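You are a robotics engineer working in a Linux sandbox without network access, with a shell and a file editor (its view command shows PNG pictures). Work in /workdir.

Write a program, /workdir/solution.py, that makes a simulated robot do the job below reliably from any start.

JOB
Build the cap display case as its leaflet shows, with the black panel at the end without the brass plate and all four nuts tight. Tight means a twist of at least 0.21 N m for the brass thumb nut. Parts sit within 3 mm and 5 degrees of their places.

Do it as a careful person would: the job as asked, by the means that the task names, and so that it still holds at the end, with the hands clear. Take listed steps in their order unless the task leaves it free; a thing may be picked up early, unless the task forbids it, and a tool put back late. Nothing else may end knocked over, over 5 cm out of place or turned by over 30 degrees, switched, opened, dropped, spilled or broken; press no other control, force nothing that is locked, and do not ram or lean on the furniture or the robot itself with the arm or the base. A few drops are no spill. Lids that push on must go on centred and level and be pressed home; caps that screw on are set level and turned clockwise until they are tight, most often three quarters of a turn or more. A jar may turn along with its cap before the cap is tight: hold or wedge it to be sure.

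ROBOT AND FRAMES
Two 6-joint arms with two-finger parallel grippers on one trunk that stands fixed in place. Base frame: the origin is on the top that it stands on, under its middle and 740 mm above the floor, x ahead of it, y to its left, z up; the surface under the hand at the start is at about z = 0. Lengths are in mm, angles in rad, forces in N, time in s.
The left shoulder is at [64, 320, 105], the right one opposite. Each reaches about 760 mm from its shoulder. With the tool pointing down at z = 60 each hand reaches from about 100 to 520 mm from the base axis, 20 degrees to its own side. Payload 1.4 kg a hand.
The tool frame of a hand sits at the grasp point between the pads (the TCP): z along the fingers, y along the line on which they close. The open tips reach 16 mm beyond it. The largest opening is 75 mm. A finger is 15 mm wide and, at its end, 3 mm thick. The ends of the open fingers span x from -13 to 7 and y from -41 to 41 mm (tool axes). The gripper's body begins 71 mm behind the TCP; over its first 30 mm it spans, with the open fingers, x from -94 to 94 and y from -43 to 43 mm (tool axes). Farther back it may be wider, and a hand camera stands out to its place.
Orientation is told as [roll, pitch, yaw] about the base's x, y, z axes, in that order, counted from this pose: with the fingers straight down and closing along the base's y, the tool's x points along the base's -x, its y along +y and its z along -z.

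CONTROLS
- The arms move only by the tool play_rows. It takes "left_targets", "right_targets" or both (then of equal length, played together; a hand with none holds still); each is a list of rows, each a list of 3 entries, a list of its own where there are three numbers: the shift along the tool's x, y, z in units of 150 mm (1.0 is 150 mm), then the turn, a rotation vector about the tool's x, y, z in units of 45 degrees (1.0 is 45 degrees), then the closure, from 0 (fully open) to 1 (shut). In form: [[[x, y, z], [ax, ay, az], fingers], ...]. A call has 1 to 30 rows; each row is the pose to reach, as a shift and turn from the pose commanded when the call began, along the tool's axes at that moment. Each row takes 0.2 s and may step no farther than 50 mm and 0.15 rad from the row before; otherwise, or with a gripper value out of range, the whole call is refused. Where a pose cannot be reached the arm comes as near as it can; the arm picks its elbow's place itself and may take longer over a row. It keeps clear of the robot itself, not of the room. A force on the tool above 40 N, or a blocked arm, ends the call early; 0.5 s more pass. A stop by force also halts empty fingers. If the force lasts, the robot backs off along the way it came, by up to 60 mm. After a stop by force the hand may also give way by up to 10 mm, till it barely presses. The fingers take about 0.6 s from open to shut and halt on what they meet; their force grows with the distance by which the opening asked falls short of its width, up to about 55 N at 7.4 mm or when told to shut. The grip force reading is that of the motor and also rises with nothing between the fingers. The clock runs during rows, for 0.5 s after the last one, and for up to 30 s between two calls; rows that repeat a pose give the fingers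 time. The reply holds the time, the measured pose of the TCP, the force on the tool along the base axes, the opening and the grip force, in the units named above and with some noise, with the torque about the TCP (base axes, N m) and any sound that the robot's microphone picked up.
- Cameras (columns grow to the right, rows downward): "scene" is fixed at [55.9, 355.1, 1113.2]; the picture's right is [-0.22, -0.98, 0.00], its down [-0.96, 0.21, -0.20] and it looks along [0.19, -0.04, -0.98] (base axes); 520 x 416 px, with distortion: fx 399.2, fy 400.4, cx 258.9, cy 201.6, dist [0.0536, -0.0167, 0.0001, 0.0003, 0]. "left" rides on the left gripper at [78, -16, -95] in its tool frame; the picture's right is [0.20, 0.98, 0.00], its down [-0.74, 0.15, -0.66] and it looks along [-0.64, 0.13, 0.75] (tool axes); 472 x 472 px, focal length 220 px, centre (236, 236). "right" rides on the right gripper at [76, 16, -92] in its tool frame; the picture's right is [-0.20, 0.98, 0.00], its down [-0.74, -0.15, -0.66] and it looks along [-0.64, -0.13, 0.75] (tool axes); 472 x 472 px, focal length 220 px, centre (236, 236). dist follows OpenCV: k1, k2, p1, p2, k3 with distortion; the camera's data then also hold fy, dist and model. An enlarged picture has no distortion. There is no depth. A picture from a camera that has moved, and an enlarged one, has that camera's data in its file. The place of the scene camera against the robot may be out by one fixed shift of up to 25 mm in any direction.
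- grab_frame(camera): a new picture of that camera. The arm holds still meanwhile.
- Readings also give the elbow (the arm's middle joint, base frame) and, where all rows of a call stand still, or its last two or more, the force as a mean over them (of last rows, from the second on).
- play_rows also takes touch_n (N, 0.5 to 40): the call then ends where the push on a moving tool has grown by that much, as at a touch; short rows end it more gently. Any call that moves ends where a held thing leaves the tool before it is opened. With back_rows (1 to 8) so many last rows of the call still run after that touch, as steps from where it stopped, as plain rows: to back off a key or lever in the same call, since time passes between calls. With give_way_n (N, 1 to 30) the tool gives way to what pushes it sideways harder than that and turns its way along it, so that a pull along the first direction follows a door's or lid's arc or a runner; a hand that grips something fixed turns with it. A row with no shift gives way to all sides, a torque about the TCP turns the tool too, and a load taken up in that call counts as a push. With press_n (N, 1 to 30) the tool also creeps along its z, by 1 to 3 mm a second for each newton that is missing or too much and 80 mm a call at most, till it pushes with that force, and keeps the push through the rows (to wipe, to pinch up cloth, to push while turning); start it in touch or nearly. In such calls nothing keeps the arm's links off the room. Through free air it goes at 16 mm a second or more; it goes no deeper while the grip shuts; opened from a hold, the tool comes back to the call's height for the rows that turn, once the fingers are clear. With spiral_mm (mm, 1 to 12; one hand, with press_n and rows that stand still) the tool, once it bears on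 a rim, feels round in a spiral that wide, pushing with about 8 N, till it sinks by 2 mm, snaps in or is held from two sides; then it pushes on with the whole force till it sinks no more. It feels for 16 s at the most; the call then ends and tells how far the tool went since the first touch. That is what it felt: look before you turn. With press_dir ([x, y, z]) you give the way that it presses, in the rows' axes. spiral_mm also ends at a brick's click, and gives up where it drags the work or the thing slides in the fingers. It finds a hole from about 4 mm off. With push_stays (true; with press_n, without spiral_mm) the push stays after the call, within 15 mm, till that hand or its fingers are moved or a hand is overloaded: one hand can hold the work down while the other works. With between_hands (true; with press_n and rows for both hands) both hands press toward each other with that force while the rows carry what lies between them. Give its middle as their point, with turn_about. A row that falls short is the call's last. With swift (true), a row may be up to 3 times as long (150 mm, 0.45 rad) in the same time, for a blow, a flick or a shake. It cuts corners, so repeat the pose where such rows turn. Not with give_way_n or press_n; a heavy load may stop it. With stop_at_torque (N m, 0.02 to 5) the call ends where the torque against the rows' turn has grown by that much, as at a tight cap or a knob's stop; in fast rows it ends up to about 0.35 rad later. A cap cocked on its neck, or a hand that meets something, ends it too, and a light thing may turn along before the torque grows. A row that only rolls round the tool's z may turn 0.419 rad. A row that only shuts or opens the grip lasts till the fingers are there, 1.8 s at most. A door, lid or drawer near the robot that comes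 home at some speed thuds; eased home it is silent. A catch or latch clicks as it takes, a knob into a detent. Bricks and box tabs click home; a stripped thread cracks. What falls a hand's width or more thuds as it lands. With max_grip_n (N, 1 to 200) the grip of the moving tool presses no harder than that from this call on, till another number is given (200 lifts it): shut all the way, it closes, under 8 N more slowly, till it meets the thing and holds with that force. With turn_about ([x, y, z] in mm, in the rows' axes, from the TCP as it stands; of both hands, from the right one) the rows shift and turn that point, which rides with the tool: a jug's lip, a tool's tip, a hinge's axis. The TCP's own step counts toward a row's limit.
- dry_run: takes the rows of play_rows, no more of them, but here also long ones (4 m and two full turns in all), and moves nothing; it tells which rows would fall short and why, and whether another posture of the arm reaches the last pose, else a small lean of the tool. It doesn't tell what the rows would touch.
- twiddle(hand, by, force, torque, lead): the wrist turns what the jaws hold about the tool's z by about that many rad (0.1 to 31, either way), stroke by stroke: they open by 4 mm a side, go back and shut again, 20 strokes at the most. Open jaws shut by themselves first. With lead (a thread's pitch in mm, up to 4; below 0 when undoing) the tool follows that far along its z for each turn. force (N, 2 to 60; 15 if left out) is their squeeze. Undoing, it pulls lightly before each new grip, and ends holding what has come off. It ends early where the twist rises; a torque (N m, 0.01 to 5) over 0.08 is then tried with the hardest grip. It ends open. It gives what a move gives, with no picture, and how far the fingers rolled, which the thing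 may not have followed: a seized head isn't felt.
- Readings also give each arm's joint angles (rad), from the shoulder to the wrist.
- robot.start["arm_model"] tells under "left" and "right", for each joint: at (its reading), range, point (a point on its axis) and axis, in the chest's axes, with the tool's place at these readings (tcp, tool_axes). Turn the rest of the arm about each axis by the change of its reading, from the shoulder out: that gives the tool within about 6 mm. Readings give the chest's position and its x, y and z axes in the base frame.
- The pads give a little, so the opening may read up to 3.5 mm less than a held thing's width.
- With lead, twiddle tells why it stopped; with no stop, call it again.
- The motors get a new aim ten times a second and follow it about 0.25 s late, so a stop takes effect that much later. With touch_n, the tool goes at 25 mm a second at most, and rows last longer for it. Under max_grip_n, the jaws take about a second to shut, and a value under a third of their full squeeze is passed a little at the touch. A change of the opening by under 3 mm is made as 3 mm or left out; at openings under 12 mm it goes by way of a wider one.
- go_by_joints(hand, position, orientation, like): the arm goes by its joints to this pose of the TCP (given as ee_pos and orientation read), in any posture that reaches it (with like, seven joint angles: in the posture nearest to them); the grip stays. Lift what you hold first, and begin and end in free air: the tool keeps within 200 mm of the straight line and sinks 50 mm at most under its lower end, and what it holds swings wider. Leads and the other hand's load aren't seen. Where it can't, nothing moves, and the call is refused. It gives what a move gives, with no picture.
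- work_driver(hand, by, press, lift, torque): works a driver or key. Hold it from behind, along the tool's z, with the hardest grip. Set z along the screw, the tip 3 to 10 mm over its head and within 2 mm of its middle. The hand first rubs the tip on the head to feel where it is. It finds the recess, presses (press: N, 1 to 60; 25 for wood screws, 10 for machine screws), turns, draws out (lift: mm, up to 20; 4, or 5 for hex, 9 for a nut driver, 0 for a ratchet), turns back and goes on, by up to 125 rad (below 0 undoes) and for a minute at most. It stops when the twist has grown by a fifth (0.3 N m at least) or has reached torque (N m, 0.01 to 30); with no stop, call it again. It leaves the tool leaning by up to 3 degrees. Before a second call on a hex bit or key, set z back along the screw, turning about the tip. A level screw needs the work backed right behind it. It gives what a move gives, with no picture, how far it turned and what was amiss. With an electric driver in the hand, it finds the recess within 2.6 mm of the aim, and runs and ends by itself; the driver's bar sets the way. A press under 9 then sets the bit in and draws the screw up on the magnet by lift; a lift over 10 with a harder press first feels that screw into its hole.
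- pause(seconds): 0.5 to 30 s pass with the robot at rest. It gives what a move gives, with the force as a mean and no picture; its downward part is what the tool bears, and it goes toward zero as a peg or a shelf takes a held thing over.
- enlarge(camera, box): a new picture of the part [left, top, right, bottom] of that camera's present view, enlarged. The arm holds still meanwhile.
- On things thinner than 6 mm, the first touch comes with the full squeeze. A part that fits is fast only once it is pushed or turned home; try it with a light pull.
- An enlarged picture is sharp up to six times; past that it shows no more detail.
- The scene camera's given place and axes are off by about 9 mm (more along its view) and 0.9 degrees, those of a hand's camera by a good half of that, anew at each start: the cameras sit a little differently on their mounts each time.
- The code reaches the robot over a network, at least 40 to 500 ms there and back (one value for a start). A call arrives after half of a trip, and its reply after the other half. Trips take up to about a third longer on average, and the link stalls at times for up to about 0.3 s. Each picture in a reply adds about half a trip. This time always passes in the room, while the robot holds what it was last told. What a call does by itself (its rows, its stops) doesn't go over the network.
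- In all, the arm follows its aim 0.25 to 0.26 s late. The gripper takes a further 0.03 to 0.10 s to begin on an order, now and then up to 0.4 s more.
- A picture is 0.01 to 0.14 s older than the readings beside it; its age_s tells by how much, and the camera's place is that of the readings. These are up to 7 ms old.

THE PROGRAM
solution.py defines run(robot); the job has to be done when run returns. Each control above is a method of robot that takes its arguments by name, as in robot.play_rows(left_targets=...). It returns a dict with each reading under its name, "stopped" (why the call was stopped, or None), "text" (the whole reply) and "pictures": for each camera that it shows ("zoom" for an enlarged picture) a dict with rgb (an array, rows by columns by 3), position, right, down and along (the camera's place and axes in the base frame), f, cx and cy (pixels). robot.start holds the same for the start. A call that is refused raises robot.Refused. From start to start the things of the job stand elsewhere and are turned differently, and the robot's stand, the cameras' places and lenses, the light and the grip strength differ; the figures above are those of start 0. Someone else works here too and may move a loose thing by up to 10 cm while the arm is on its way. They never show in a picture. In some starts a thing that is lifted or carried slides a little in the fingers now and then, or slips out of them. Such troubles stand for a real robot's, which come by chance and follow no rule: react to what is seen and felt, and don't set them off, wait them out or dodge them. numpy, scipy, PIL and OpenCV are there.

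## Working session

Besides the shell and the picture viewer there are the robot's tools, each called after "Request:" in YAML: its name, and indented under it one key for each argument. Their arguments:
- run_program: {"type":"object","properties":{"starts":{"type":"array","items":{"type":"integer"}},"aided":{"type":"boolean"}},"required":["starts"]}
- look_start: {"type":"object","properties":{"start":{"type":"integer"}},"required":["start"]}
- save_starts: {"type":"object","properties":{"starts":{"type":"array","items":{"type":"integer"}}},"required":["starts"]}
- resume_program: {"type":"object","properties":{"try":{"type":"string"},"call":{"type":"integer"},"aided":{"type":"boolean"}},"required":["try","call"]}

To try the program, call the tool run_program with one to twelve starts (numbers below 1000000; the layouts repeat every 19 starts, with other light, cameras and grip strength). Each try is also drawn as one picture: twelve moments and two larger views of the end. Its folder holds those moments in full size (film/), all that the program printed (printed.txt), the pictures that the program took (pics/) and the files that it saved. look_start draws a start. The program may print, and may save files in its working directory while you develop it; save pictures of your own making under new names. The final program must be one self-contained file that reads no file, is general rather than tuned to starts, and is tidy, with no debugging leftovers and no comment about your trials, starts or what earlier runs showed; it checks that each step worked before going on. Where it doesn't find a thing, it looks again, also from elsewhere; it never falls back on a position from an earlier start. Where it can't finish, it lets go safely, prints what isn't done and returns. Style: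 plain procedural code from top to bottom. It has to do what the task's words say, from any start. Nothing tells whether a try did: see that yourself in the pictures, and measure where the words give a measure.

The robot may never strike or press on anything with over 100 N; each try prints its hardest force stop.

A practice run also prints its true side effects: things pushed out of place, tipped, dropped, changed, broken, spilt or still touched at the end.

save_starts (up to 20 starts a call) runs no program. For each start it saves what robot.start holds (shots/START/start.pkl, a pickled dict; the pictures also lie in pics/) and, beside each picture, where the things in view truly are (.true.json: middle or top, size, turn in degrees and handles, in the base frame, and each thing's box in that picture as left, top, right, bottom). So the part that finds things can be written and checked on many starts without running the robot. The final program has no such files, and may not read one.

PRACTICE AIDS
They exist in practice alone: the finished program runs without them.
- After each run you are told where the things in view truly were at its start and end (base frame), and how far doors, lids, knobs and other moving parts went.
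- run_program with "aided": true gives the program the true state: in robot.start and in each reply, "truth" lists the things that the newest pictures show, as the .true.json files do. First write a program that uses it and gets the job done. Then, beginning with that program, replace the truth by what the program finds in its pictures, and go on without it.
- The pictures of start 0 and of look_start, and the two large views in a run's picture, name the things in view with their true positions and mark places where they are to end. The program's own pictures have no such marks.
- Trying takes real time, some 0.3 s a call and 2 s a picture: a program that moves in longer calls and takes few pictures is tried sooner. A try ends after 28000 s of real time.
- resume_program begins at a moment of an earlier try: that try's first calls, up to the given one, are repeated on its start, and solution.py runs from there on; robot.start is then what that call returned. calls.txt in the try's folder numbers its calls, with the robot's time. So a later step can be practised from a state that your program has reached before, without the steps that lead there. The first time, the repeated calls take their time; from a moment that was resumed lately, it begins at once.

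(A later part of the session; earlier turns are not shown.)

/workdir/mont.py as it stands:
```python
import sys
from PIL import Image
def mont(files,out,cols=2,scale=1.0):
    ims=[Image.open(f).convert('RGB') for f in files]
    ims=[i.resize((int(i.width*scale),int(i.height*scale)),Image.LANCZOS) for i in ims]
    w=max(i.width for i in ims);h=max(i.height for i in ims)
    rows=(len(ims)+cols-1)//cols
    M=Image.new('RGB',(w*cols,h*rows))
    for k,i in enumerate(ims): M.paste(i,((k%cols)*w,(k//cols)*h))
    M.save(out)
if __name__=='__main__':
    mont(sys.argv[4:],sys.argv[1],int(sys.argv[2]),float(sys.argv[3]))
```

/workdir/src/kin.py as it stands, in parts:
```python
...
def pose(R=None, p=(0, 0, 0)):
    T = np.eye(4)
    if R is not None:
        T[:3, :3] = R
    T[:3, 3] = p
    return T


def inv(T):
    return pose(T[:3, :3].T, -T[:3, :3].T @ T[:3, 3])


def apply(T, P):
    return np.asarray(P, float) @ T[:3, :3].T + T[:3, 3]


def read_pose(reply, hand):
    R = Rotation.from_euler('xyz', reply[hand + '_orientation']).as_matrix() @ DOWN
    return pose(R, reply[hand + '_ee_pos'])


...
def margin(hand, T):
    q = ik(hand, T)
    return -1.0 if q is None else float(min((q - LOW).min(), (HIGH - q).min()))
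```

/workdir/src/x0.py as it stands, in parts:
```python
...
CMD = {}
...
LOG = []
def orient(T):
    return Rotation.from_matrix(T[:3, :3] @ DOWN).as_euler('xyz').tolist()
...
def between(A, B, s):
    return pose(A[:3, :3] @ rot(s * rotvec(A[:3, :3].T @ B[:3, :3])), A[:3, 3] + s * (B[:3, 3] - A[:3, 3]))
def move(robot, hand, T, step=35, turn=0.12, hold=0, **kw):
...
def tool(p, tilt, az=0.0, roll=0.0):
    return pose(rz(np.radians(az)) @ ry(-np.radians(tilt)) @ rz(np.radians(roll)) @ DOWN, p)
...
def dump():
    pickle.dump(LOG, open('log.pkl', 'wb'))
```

```bash
cd /workdir; R=$(ls -d runs/* | tail -1); ls $R $R/pics; cat $R/printed.txt
```

```text
runs/003_start0:
calls.txt
film
film.png
log.pkl
pics
printed.txt
solution.py

runs/003_start0/pics:
000_left.json
000_left.png
000_right.json
000_right.png
000_scene.json
000_scene.png
006_left.json
006_left.png
009_left.json
009_left.png
013_left.json
013_left.png
016_left.json
016_left.png
020_left.json
020_left.png
/workdir/runs/003_start0 ['.link', 'solution.py', 'printed.txt', 'pics']
t: 1.6
left_ee_pos: [73.3, 650.3, 195.8]
left_orientation: [0.045, -0.29, 0.279]
left_ft_force: [0.5, -0.4, -0.7]
left_wrist_torque: [0.0, 0.03, 0.0]
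left_gripper_width: 75.0
left_grasp_force: 0.1
left_joint angles: [-1.541, 0.281, 0.0, 1.197, 1.529, 1.309, -1.237]
left_elbow: [63.1, 392.9, 359.0]
left hand out of reach, approached as far as the arm can: row 5 (row 5: joint 4 at its end (1 is at the shoulder); short by 23.0 mm and 0.105 rad)
right_ee_pos: [392.5, -295.6, 127.0]
right_orientation: [0.009, 0.028, -0.004]
right_ft_force: [0.5, 1.1, -0.1]
right_wrist_torque: [0.02, 0.0, 0.01]
right_gripper_width: 75.0
right_grasp_force: 0.1
right_joint angles: [0.007, 0.438, 0.0, 1.286, 1.445, 1.562, 0.01]
right_elbow: [192.2, -298.9, 344.1]
left joints allow a turn about the tool's z of: [0.698, -0.175]
chest position: [-0.1, 0.1, 104.9]
chest axes: [[1.0, 0.0, 0.0], [0.0, 1.0, 0.0], [0.0, 0.0, 1.0]] dict_keys(['stopped', 'text', 't', 'left_ee_pos', 'left_orientation', 'left_ft_force', 'left_wrist_torque', 'left_gripper_width', 'left_grasp_force', 'left_joint angles', 'left_elbow', 'left hand out of reach, approached as far as the arm can', 'right_ee_pos', 'right_orientation', 'right_ft_force', 'right_wrist_torque', 'right_gripper_width', 'right_grasp_force', 'right_joint angles', 'right_elbow', "left joints allow a turn about the tool's z of", 'chest position', 'chest axes', 'pictures']) dict_keys([]) 0.34643006324768066
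t: 2.8
left_ee_pos: [199.4, 601.3, 280.0]
left_orientation: [0.002, -0.607, 0.866]
left_ft_force: [-0.1, 1.4, 0.7]
left_wrist_torque: [-0.05, -0.03, -0.02]
left_gripper_width: 75.0
left_grasp_force: 0.1
left_joint angles: [-1.194, 0.007, 0.0, 1.243, 1.311, 1.386, -0.274]
left_elbow: [68.2, 319.9, 369.1]
right_ee_pos: [392.5, -295.8, 127.0]
right_orientation: [0.009, 0.028, -0.004]
right_ft_force: [-0.2, -1.2, -0.1]
right_wrist_torque: [-0.03, 0.0, -0.04]
right_gripper_width: 75.0
right_grasp_force: 0.1
right_joint angles: [0.007, 0.438, 0.0, 1.286, 1.445, 1.562, 0.01]
right_elbow: [192.2, -298.9, 344.1]
chest position: [-0.1, 0.1, 104.9]
chest axes: [[1.0, 0.0, 0.0], [0.0, 1.0, 0.0], [0.0, 0.0, 1.0]] dict_keys([]) [-0.6   1.3   0.   -0.11  0.21 -0.32] 0.630570650100708
[ 1.7   5.1  -0.7   0.05  0.13 -0.05] [0.3, 1.2, 1.7] 4.6 1.0460574626922607
    [ 1.7   4.6  -0.1   0.09  0.02 -0.11] [0.0, 1.5, 0.8] 6.2 1.3647565841674805
taken dict_keys(['stopped', 'text', 'taken', 'pictures']) 1.8589372634887695
[ 0.6   2.8  -1.8  -0.42 -0.31 -0.14] [-0.7, 0.3, 0.2] 8.3 2.271498680114746
    [ 0.6   2.5  -1.8  -0.42 -0.31 -0.14] [-0.6, 0.5, -1.2] 9.9 2.5609443187713623
taken dict_keys(['stopped', 'text', 'taken', 'pictures']) 2.912252187728882
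[ 0.2  -1.2   7.7  -0.23 -0.44  0.14] [-0.1, 0.8, 0.6] 11.6 3.252150535583496
    [ 0.2  -1.6   6.6  -0.23 -0.44  0.14] [0.0, 1.0, 1.0] 13.2 3.6407809257507324
taken dict_keys(['stopped', 'text', 'taken', 'pictures']) 4.007911920547485
[ 0.    0.   -7.8   0.11  1.01  0.25] [1.4, 0.2, 0.1] 14.9 4.397118330001831
    [ 0.1   0.   -7.5   0.09  0.9   0.13] [-0.1, -0.2, -1.3] 16.5 4.739946126937866
taken dict_keys(['stopped', 'text', 'taken', 'pictures']) 5.037869453430176
[-3.5  -0.5   6.2   0.08 -0.21 -0.03] [-0.1, -0.4, 0.4] 18.1 5.466706275939941
    [-3.    0.    6.    0.   -0.21  0.  ] [-1.0, 0.5, 1.3] 19.8 5.8141772747039795
taken dict_keys(['stopped', 'text', 'taken', 'pictures']) 6.1636621952056885
0 1 [438.6 299.8 234.7] [-2.4  -0.2   4.7   0.   -0.21  0.  ] [-0.3, -1.4, 0.4] [0.0, -0.093, 0.0, 1.634, 0.81, 1.571, 0.0]
0 1 [439.2 299.9 233.8] [-2.8  -0.1   3.8   0.   -0.21  0.  ] [0.8, -0.4, 0.7] [0.0, -0.089, 0.0, 1.634, 0.808, 1.571, 0.0]
0 1 [440.4 299.2 231.8] [-2.6  -0.8   1.8   0.    0.08  0.  ] [-0.4, 0.0, 0.2] [0.002, -0.084, 0.0, 1.634, 0.806, 1.573, 0.0]
0 1 [440.3 299.4 231.9] [-3.7  -0.6   1.9   0.    0.08  0.  ] [-0.2, 0.0, -0.6] [0.002, -0.084, 0.0, 1.634, 0.806, 1.571, 0.0]
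0 1 [441.1 299.4 231.1] [-3.9  -0.6   1.1   0.    0.19  0.  ] [-0.8, -0.1, 0.4] [0.002, -0.08, 0.0, 1.634, 0.805, 1.571, 0.0]
0 1 [442.  299.6 228.5] [-4.   -0.4  -1.5   0.    0.48  0.  ] [-2.2, -1.1, -1.0] [0.002, -0.073, 0.0, 1.634, 0.805, 1.571, 0.0]
0 1 [442.6 299.4 227.9] [-4.4  -0.6  -2.1   0.    0.6  -0.11] [-1.6, -0.7, -0.5] [0.002, -0.07, 0.0, 1.632, 0.805, 1.571, 0.0]
0 1 [443.6 299.5 228. ] [-4.4  -0.5  -2.    0.    0.6  -0.11] [-2.1, 0.3, -1.9] [0.002, -0.066, 0.0, 1.628, 0.805, 1.571, 0.0]
0 -1 [443.7 299.7 228.1] [-3.3 -0.3 -1.9  0.   0.6  0. ] [-1.6, -0.2, -0.4] [0.002, -0.066, 0.0, 1.628, 0.805, 1.571, 0.0]
0 -1 [443.7 299.6 228.1] [-2.3  -0.4  -1.9   0.    0.48  0.  ] [-0.9, -0.2, -1.2] [0.002, -0.066, 0.0, 1.628, 0.803, 1.571, 0.0]
0 -1 [443.9 300.  228.4] [-1.1   0.   -1.6   0.    0.42  0.  ] [-0.2, -0.2, -0.1] [0.0, -0.068, 0.0, 1.63, 0.803, 1.571, 0.0]
0 -1 [444.  300.1 228.7] [ 0.    0.1  -1.3   0.    0.42  0.  ] [0.6, -1.5, 0.5] [0.0, -0.068, 0.0, 1.63, 0.803, 1.571, 0.0]
0 -1 [443.6 300.  228.2] [ 0.6   0.   -1.8   0.    0.48  0.  ] [1.8, 0.2, 1.1] [0.0, -0.068, 0.0, 1.632, 0.803, 1.571, 0.0]
0 -1 [443.6 299.9 228.2] [ 1.6  -0.1  -1.8   0.    0.48  0.  ] [1.3, -0.7, 1.1] [0.0, -0.068, 0.0, 1.632, 0.803, 1.571, 0.0]
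0 -1 [442.7 299.8 228.1] [ 1.7  -0.2  -1.9   0.    0.48  0.  ] [0.8, -0.5, 0.4] [0.0, -0.072, 0.0, 1.634, 0.803, 1.571, 0.0]
0 -1 [440.8 300.  227.5] [ 0.8   0.   -2.5   0.    0.48  0.  ] [2.7, 0.5, 1.6] [0.0, -0.079, 0.0, 1.642, 0.801, 1.571, 0.0]
0 -1 [440.  299.9 228. ] [ 1.   -0.1  -2.    0.    0.48  0.  ] [1.3, -0.5, 0.0] [0.0, -0.082, 0.0, 1.644, 0.801, 1.571, 0.0]
0 -1 [440. 300. 228.] [ 2.    0.   -2.    0.    0.48  0.  ] [0.9, 0.8, -0.2] [0.0, -0.082, 0.0, 1.646, 0.801, 1.571, 0.0]
0 -1 [439.3 300.  228.8] [ 2.3   0.   -1.2   0.    0.31  0.  ] [1.6, -0.4, 1.4] [0.0, -0.086, 0.0, 1.646, 0.801, 1.571, 0.0]
0 -1 [438.4 299.9 228.5] [ 2.4  -0.1  -1.5   0.    0.37  0.  ] [1.4, -0.3, 0.5] [0.0, -0.089, 0.0, 1.649, 0.801, 1.571, 0.0]
1 1 [437.7 300.2 227.9] [ 1.7  -0.8  -2.1   0.    0.48  0.  ] [1.1, -0.7, 1.6] [-0.002, -0.091, 0.0, 1.655, 0.801, 1.571, 0.0]
1 1 [437.7 300.2 227.8] [ 1.7  -1.8  -2.2  -0.    0.48  0.11] [0.3, -0.4, 0.9] [-0.002, -0.091, 0.0, 1.655, 0.801, 1.571, 0.0]
1 1 [437.6 301.5 227.7] [ 1.6  -1.5  -2.3  -0.    0.48  0.23] [1.3, -0.7, 0.4] [-0.003, -0.091, 0.0, 1.655, 0.801, 1.569, 0.0]
1 1 [437.5 302.7 228. ] [ 1.5  -1.3  -2.   -0.08  0.42  0.21] [0.9, -0.2, 0.7] [-0.009, -0.093, 0.0, 1.655, 0.801, 1.567, -0.003]
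1 1 [437.4 303.2 228.2] [ 1.4  -1.8  -1.8  -0.08  0.42  0.21] [1.6, -0.7, 0.9] [-0.01, -0.093, 0.0, 1.655, 0.801, 1.566, -0.003]
1 1 [436.7 303.7 227.3] [ 0.7  -2.3  -2.7  -0.08  0.48  0.21] [0.7, -0.1, 0.1] [-0.012, -0.094, 0.0, 1.658, 0.801, 1.564, -0.005]
1 1 [436.8 305.1 227.5] [ 0.8  -1.9  -2.5  -0.08  0.48  0.21] [1.1, 0.0, 0.6] [-0.017, -0.094, 0.0, 1.658, 0.801, 1.56, -0.009]
1 1 [436.8 305.1 227.5] [ 0.8  -2.9  -2.5  -0.08  0.48  0.21] [0.4, -1.0, 0.3] [-0.017, -0.094, 0.0, 1.658, 0.801, 1.56, -0.009]
1 -1 [436.8 305.2 227.6] [ 0.8  -1.8  -2.4  -0.08  0.48  0.21] [-0.4, 0.3, -0.6] [-0.017, -0.094, 0.0, 1.658, 0.801, 1.56, -0.009]
1 -1 [436.8 305.  227.6] [ 0.8  -1.   -2.4  -0.08  0.48  0.21] [0.6, -0.6, -0.4] [-0.017, -0.094, 0.0, 1.658, 0.801, 1.562, -0.009]
1 -1 [436.8 305.  227.6] [ 0.8   0.   -2.4  -0.08  0.48  0.21] [0.7, -1.0, -0.7] [-0.017, -0.094, 0.0, 1.658, 0.801, 1.562, -0.009]
1 -1 [436.6 304.7 227.6] [ 0.6   0.7  -2.4  -0.08  0.48  0.09] [0.5, -1.0, -0.2] [-0.016, -0.094, 0.0, 1.658, 0.801, 1.562, -0.009]
1 -1 [436.6 304.2 227.7] [ 0.6   1.2  -2.3  -0.08  0.48  0.03] [0.4, 0.4, -0.2] [-0.014, -0.094, 0.0, 1.656, 0.801, 1.562, -0.007]
1 -1 [436.6 303.3 227.6] [ 0.6   1.3  -2.4  -0.    0.48  0.11] [0.5, -0.3, 0.6] [-0.012, -0.094, 0.0, 1.658, 0.801, 1.562, -0.007]
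1 -1 [436.7 302.9 227.6] [ 0.7   1.9  -2.4   0.    0.48  0.  ] [1.8, 0.2, 1.1] [-0.01, -0.094, 0.0, 1.658, 0.801, 1.564, -0.007]
1 -1 [436.7 301.1 227.4] [ 0.7   1.1  -2.6   0.    0.48 -0.23] [0.5, 0.3, 1.1] [-0.005, -0.094, 0.0, 1.658, 0.801, 1.564, -0.005]
1 -1 [436.7 300.2 227.6] [ 0.7   1.2  -2.4   0.    0.48 -0.29] [0.2, -0.9, 0.2] [-0.002, -0.094, 0.0, 1.658, 0.801, 1.566, -0.005]
1 -1 [436.6 299.  227.5] [ 0.6   1.   -2.5   0.    0.48 -0.29] [-0.1, 0.6, -0.3] [0.002, -0.094, 0.0, 1.658, 0.801, 1.569, -0.002]
1 -1 [436.8 297.7 227.6] [ 0.8   0.7  -2.4   0.    0.48 -0.29] [0.9, 0.8, -0.2] [0.007, -0.094, 0.0, 1.658, 0.801, 1.573, 0.0]
1 -1 [436.7 296.9 227.7] [ 0.7   0.9  -2.3   0.    0.48 -0.29] [-0.7, 1.4, 0.3] [0.01, -0.094, 0.0, 1.658, 0.801, 1.574, 0.003]
2 1 [436.7 296.7 227.7] [ 0.7   0.7  -3.3   0.    0.48 -0.29] [-0.6, 1.1, -1.3] [0.01, -0.094, 0.0, 1.656, 0.801, 1.574, 0.003]
2 1 [436.7 296.8 227.9] [ 0.7   0.8  -4.1   0.    0.48 -0.29] [0.4, 0.2, -0.9] [0.01, -0.094, 0.0, 1.656, 0.803, 1.574, 0.003]
2 1 [436.7 296.6 228. ] [ 0.7   0.6  -5.    0.    0.48 -0.29] [-0.1, 0.0, -1.4] [0.01, -0.094, 0.0, 1.656, 0.803, 1.574, 0.003]
2 1 [436.6 296.4 228.8] [ 0.6   0.4  -5.2   0.    0.37 -0.29] [-0.7, 0.4, -1.2] [0.01, -0.094, 0.0, 1.653, 0.806, 1.574, 0.003]
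2 1 [437.1 296.3 230.5] [ 1.1   0.3  -4.5   0.    0.31 -0.29] [-2.4, 0.7, -1.9] [0.012, -0.094, 0.0, 1.648, 0.806, 1.576, 0.005]
2 1 [436.9 296.2 231.4] [ 0.9   0.2  -4.6   0.    0.19 -0.29] [-0.9, 0.7, -1.0] [0.01, -0.094, 0.0, 1.644, 0.81, 1.576, 0.005]
2 1 [436.9 296.4 232.5] [ 0.9   0.4  -4.5   0.    0.19 -0.29] [0.6, 0.4, -0.3] [0.01, -0.094, 0.0, 1.641, 0.813, 1.574, 0.003]
2 1 [436.5 296.1 233.3] [ 0.5   0.1  -4.7   0.    0.19 -0.29] [-0.4, -0.1, -1.6] [0.012, -0.094, 0.0, 1.637, 0.817, 1.576, 0.005]
2 -1 [436.5 296.1 233.4] [ 0.5   0.1  -3.6   0.    0.19 -0.29] [-0.7, 0.6, -1.8] [0.012, -0.094, 0.0, 1.637, 0.817, 1.576, 0.005]
2 -1 [436.5 296.  233.5] [ 0.5   0.   -2.5   0.    0.19 -0.29] [0.5, 0.8, -1.1] [0.012, -0.094, 0.0, 1.637, 0.817, 1.576, 0.005]
2 -1 [436.5 296.2 233.5] [ 0.5   0.2  -1.5   0.    0.19 -0.29] [-0.1, 0.4, 0.3] [0.01, -0.094, 0.0, 1.637, 0.817, 1.574, 0.005]
2 -1 [436.5 296.3 233.5] [ 0.5   0.3  -0.5   0.    0.19 -0.23] [0.7, 0.2, 1.4] [0.01, -0.094, 0.0, 1.637, 0.817, 1.576, 0.005]
2 -1 [436.3 296.2 232.5] [ 0.3   0.2  -0.5   0.    0.19 -0.23] [1.2, 1.0, 0.0] [0.012, -0.094, 0.0, 1.639, 0.815, 1.576, 0.005]
2 -1 [435.8 296.1 231.3] [-0.2   0.1  -0.7   0.    0.42 -0.23] [0.9, 0.8, 0.8] [0.012, -0.094, 0.0, 1.644, 0.815, 1.576, 0.005]
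2 -1 [435.8 296.3 229.3] [-0.2   0.3  -1.7   0.    0.48 -0.17] [0.8, 0.9, 1.1] [0.012, -0.096, 0.0, 1.651, 0.81, 1.576, 0.005]
2 -1 [436.1 296.9 227.8] [ 0.1   0.9  -2.2   0.    0.6  -0.17] [2.1, 0.9, 0.8] [0.01, -0.096, 0.0, 1.656, 0.806, 1.576, 0.005]
2 -1 [436.1 296.5 227.6] [ 0.1   0.5  -1.4   0.    0.48 -0.23] [1.4, 0.4, 2.0] [0.012, -0.096, 0.0, 1.658, 0.803, 1.576, 0.005]
2 -1 [436.6 296.4 225.8] [ 0.6   0.4  -2.2   0.    0.6  -0.17] [0.6, -0.2, 0.7] [0.01, -0.096, 0.0, 1.665, 0.798, 1.576, 0.005]
2 -1 [436.2 296.5 225.1] [ 0.2   0.5  -1.9   0.    0.6  -0.17] [1.1, -0.4, 1.0] [0.01, -0.096, 0.0, 1.667, 0.796, 1.576, 0.005]
2 -1 [436.4 296.3 224.2] [ 0.4   0.3  -1.8   0.    0.71 -0.17] [0.7, 0.2, 1.3] [0.01, -0.096, 0.0, 1.67, 0.792, 1.576, 0.005]
20.016258239746094
```

```bash
cd /workdir; P=runs/003_start0/pics; python3 mont.py tmp/a.png 3 1.2 $P/0{06,09,13,16,20}_left.png
```

```text
(no output)
```

View /workdir/tmp/a.png

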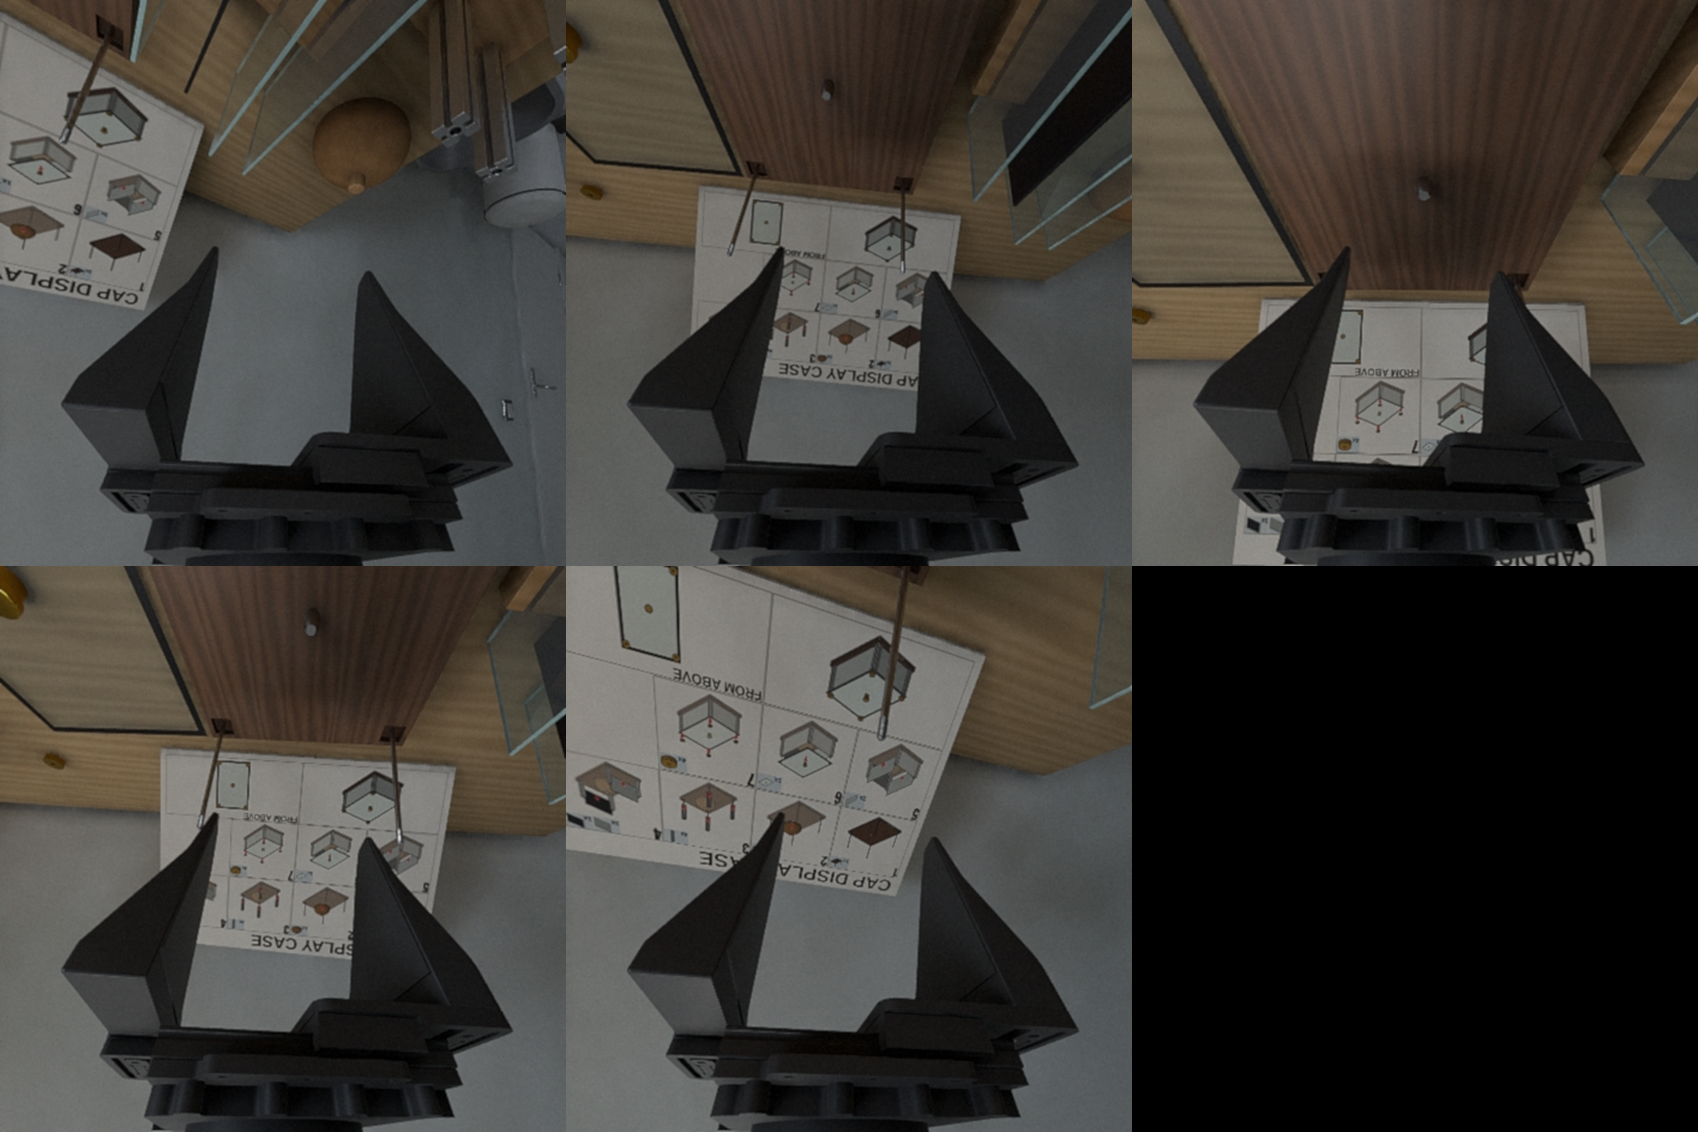

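```bash
cd /workdir; cat >> src/x0.py <<'E'
def goj(robot, h, T):
    r = robot.go_by_joints(hand=h, position=T[:3, 3].tolist(), orientation=orient(T)); CMD[h] = T
    return r
def campose(p):
    return pose(Rotation.from_matrix(np.array([p['right'], p['down'], p['along']]).T).as_matrix(), p['position'])
def snap(robot, h, tag, targets=(), quads=False):
    r = robot.pause(seconds=0.5)
    p = robot.grab_frame(camera=h)['pictures'][h]
    pics = [p]
    C = inv(campose(p))
    for P, zoom in targets:
        c = apply(C, P); u, v = p['f'] * c[:2] / c[2] + [p['cx'], p['cy']]
        w = 236 / zoom; u = np.clip(u, w, 472 - w); v = np.clip(v, w, 472 - w)
        pics.append(robot.enlarge(camera=h, box=[int(u - w), int(v - w), int(u + w), int(v + w)])['pictures']['zoom'])
    if quads:
        for b in ([0, 0, 236, 236], [236, 0, 472, 236]):
            pics.append(robot.enlarge(camera=h, box=b)['pictures']['zoom'])
    LOG.append(dict(tag=tag, hand=h, r=r, pics=pics, cmd=CMD[h].copy()))
E
cat > src/e2.py <<'E'
def run(robot):
    h = 'left'
    CMD[h] = read_pose(robot.start, h)
    T = CMD[h].copy(); T[2, 3] = 165
    move(robot, h, T)
    goj(robot, h, tool([150, 600, 260], 35, 50))
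    move(robot, h, tool([230, 570, 190], 12, 50)); snap(robot, h, 'post', [([209, 555, 140], 2.5), ([273, 555, 140], 2.5), ([273, 619, 12], 3)])
    move(robot, h, tool([330, 560, 200], 15, 40)); snap(robot, h, 'block', [([422, 610, 60], 2)])
    move(robot, h, tool([240, 400, 200], 15, 0)); snap(robot, h, 'rack', [([290, 400, 30], 2)])
    move(robot, h, tool([200, 306, 210], 25, 0)); snap(robot, h, 'rod', [([177, 306, 158], 3)])
    move(robot, h, tool([440, 306, 200], 25, 0)); snap(robot, h, 'rod', [([463, 306, 150], 3), ([463, 306, 20], 3)])
    move(robot, h, tool([340, 211, 200], 20, -10))
    move(robot, h, tool([340, 211, 70], 5, -10)); snap(robot, h, 'peg', [([350, 211, 30], 3)])
    move(robot, h, tool([340, 211, 220], 20, -10))
    rng = np.random.default_rng(1)
    n = 0
    while n < 60:
        p = rng.uniform([170, 80, 205], [440, 420, 330])
        az = np.degrees(np.arctan2(211 - p[1], 480 - p[0])) * 0.7 + rng.uniform(-30, 30)
        T = tool(p, rng.uniform(10, 45), az + rng.uniform(-20, 20), rng.uniform(-50, 50))
        C = T @ pose(np.array([[.203, .979, 0], [-.739, .153, -.656], [-.642, .133, .755]]).T, [77, -16, -94])
        c = apply(inv(C), [[463, 116, 20], [463, 306, 20], [350, 211, 20]]); uv = 220 * c[:, :2] / c[:, 2:]
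        if (c[:, 2] < 0).any() or (np.abs(uv[:, 0]) > 210).any() or (uv[:, 1] > 10).any() or (uv[:, 1] < -220).any() or C[2, 3] < 215: continue
        if min(margin(h, between(CMD[h], T, s)) for s in np.linspace(0, 1, 10)) < 0.03: continue
        move(robot, h, T); snap(robot, h, 'cal', quads=True); n += 1
    h = 'right'
    CMD[h] = read_pose(robot.start, h)
    goj(robot, h, tool([340, -258, 50], 0, 0)); snap(robot, h, 'nut', [([343, -258, 7], 3)])
    goj(robot, h, tool([343, -60, 70], 0, 30)); snap(robot, h, 'knob', [([343, -39, 14], 3)])
    goj(robot, h, tool([470, -130, 50], 0, 30)); snap(robot, h, 'hole', [([489, -133, 4], 3)])
    dump()
E
cat src/kin.py src/x0.py src/e2.py > solution.py
```

```text
(no output)
```

Request:
run_program:
  starts: [0]

```text
start 0: the program ran to its end; ended at 263 s after 343 calls; force stops 0; side effects: none; picture: runs/004_start0/film.png
truly, at the start (base frame, mm): case plinth middle [320.0, 211.0, 79.0], turned -90.0 degrees; slotted post middle [209.0, 619.0, 76.0], turned -90.0 degrees; slotted post middle [273.0, 619.0, 76.0], turned -90.0 degrees; slotted post middle [209.0, 555.0, 76.0], turned -90.0 degrees; slotted post middle [273.0, 555.0, 76.0], turned -90.0 degrees; short panel middle [290.0, 363.0, 67.0], turned -5.0 degrees; back panel middle [291.0, 400.0, 67.0], turned -6.0 degrees; long panel middle [297.0, 438.0, 67.0], turned -5.0 degrees; long panel middle [301.0, 476.0, 67.0], turned -5.0 degrees; cap block middle [422.0, 610.0, 41.0], turned -149.0 degrees; case lid middle [343.0, -39.0, 14.0], turned -89.0 degrees; brass thumb nut middle [228.0, -262.0, 7.0], turned 114.0 degrees; brass thumb nut middle [343.0, -258.0, 7.0], turned 48.0 degrees; brass thumb nut middle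 [566.0, -202.0, 7.0], turned -19.0 degrees; brass thumb nut middle [438.0, -247.0, 7.0], turned -150.0 degrees; button tin middle [388.0, -425.0, 13.0], turned -90.0 degrees
truly, at the end (base frame, mm): case plinth middle [320.0, 211.0, 79.0], turned -90.0 degrees; slotted post middle [209.0, 619.0, 76.0], turned -90.0 degrees; slotted post middle [273.0, 619.0, 76.0], turned -90.0 degrees; slotted post middle [209.0, 555.0, 76.0], turned -90.0 degrees; slotted post middle [273.0, 555.0, 76.0], turned -90.0 degrees; short panel middle [290.0, 363.0, 67.0], turned -5.0 degrees; back panel middle [291.0, 400.0, 67.0], turned -6.0 degrees; long panel middle [297.0, 438.0, 67.0], turned -5.0 degrees; long panel middle [301.0, 476.0, 67.0], turned -5.0 degrees; cap block middle [422.0, 610.0, 41.0], turned -149.0 degrees; case lid middle [343.0, -39.0, 14.0], turned -89.0 degrees; brass thumb nut middle [228.0, -262.0, 7.0], turned 114.0 degrees; brass thumb nut middle [343.0, -258.0, 7.0], turned 48.0 degrees; brass thumb nut middle [566.0, -202.0, 7.0], turned -19.0 degrees; brass thumb nut middle [438.0, -247.0, 7.0], turned -150.0 degrees; panel holder middle [295.0, 422.0, 14.0], turned -96.0 degrees
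```

```bash
cd /workdir; R=$(ls -d runs/* | tail -1); python3 - <<E
import pickle,numpy as np
from PIL import Image
L=pickle.load(open('$R/log.pkl','rb'))
ims=[p['rgb'] for l in L if l['tag']!='cal' for p in l['pics'][1:]]
print(len(ims),[i.shape for i in ims][:3])
M=Image.new('RGB',(472*4,472*3))
for k,i in enumerate(ims[:12]): M.paste(Image.fromarray((255*(i/255)**0.7).astype('uint8')[::-1,::-1]),(k%4*472,k//4*472))
M.save('tmp/a.png')
E
```

```text
12 [(472, 472, 3), (472, 472, 3), (472, 472, 3)]
```

View /workdir/tmp/a.png

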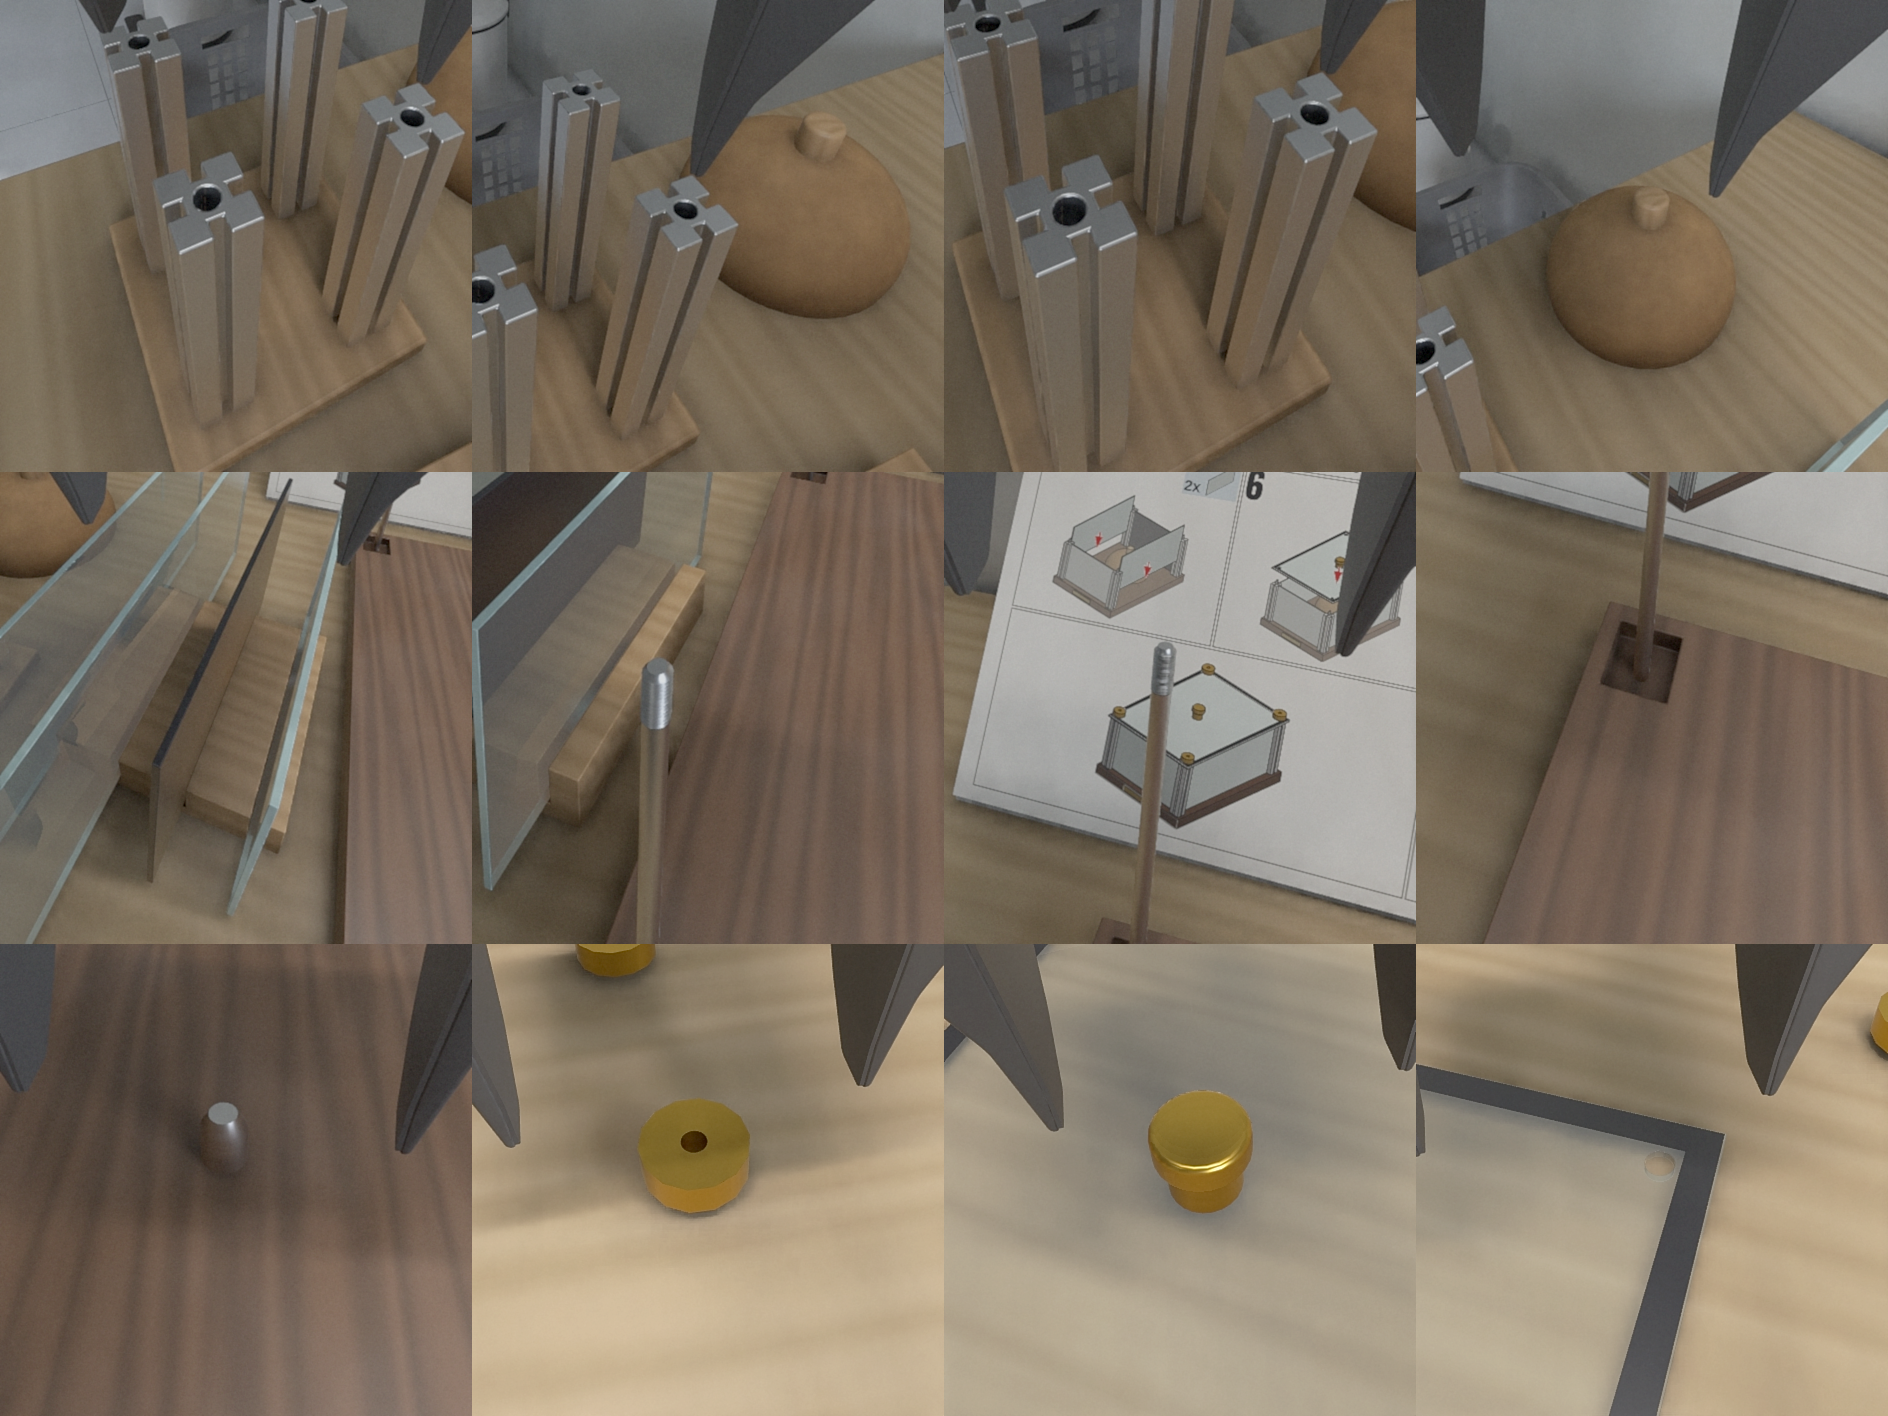

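```bash
cd /workdir; cat > an0.py <<'E'
import sys;sys.path.insert(0,'src')
from kin import *
import pickle
from PIL import Image
np.set_printoptions(precision=2,suppress=True,linewidth=200)
def campose(p):
    return pose(Rotation.from_matrix(np.array([p['right'], p['down'], p['along']]).T).as_matrix(), p['position'])
def bright(rgb,g=0.7): return np.ascontiguousarray((255*(rgb/255)**g).astype('uint8'))
def grid(ims,cols,out,flip=True):
    h=max(i.shape[0] for i in ims);w=max(i.shape[1] for i in ims)
    M=Image.new('RGB',(w*cols,h*((len(ims)+cols-1)//cols)))
    for k,i in enumerate(ims): M.paste(Image.fromarray(np.ascontiguousarray(i[::-1,::-1] if flip else i)),(k%cols*w,k//cols*h))
    M.save(out)
def rect(a,b,z,c=(0,0)):
    P=[np.array([c[0]+x*a,c[1]+y*b,z]) for x,y in((1,1),(-1,1),(-1,-1),(1,-1))]
    return [(P[i],P[(i+1)%4]) for i in range(4)]
def draw(im,p,T,segs,col=(0,255,0),s=1):
    for A,B in segs:
        c=apply(T,np.linspace(A,B,40));c=c[c[:,2]>15]
        uv=(p['f']*c[:,:2]/c[:,2:]+[p['cx'],p['cy']])*s-.5
        if len(uv)>1: cv2.polylines(im,[(uv*16).astype(np.int32)],False,col,1,cv2.LINE_AA,4)
E
python3 - <<'E'
from an0 import *
L=[l for l in pickle.load(open('runs/004_start0/log.pkl','rb')) if l['tag']=='cal']
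segs=rect(164,116,20)
for x in(-1,1):
  for y in(-1,1):
    segs+=rect(12,12,20,(144*x,96*y))+[(np.array([144*x,96*y,20]),np.array([144*x,96*y,158]))]
ims=[]
for l in L[:6]:
    p=l['pics'][0];im=bright(p['rgb']);draw(im,p,inv(campose(p))@pose(None,[320.5,211,0]),segs);ims.append(im)
grid(ims,3,'tmp/a.png')
p,q=L[0]['pics'][:2]
print(q['f'],q['cx'],q['cy'],L[0]['pics'][2]['cx'])
a=cv2.resize(q['rgb'],(236,236),interpolation=cv2.INTER_AREA).mean(2);b=p['rgb'][:236,:236].mean(2)
print(cv2.phaseCorrelate(a,b),a.mean(),b.mean())
E
```

```text
439.0 472.0 472.0 0.0
((0.041511136658556325, 0.005854873162789431), 0.9644844990455833) 105.70195944651921 95.41504476682947
```

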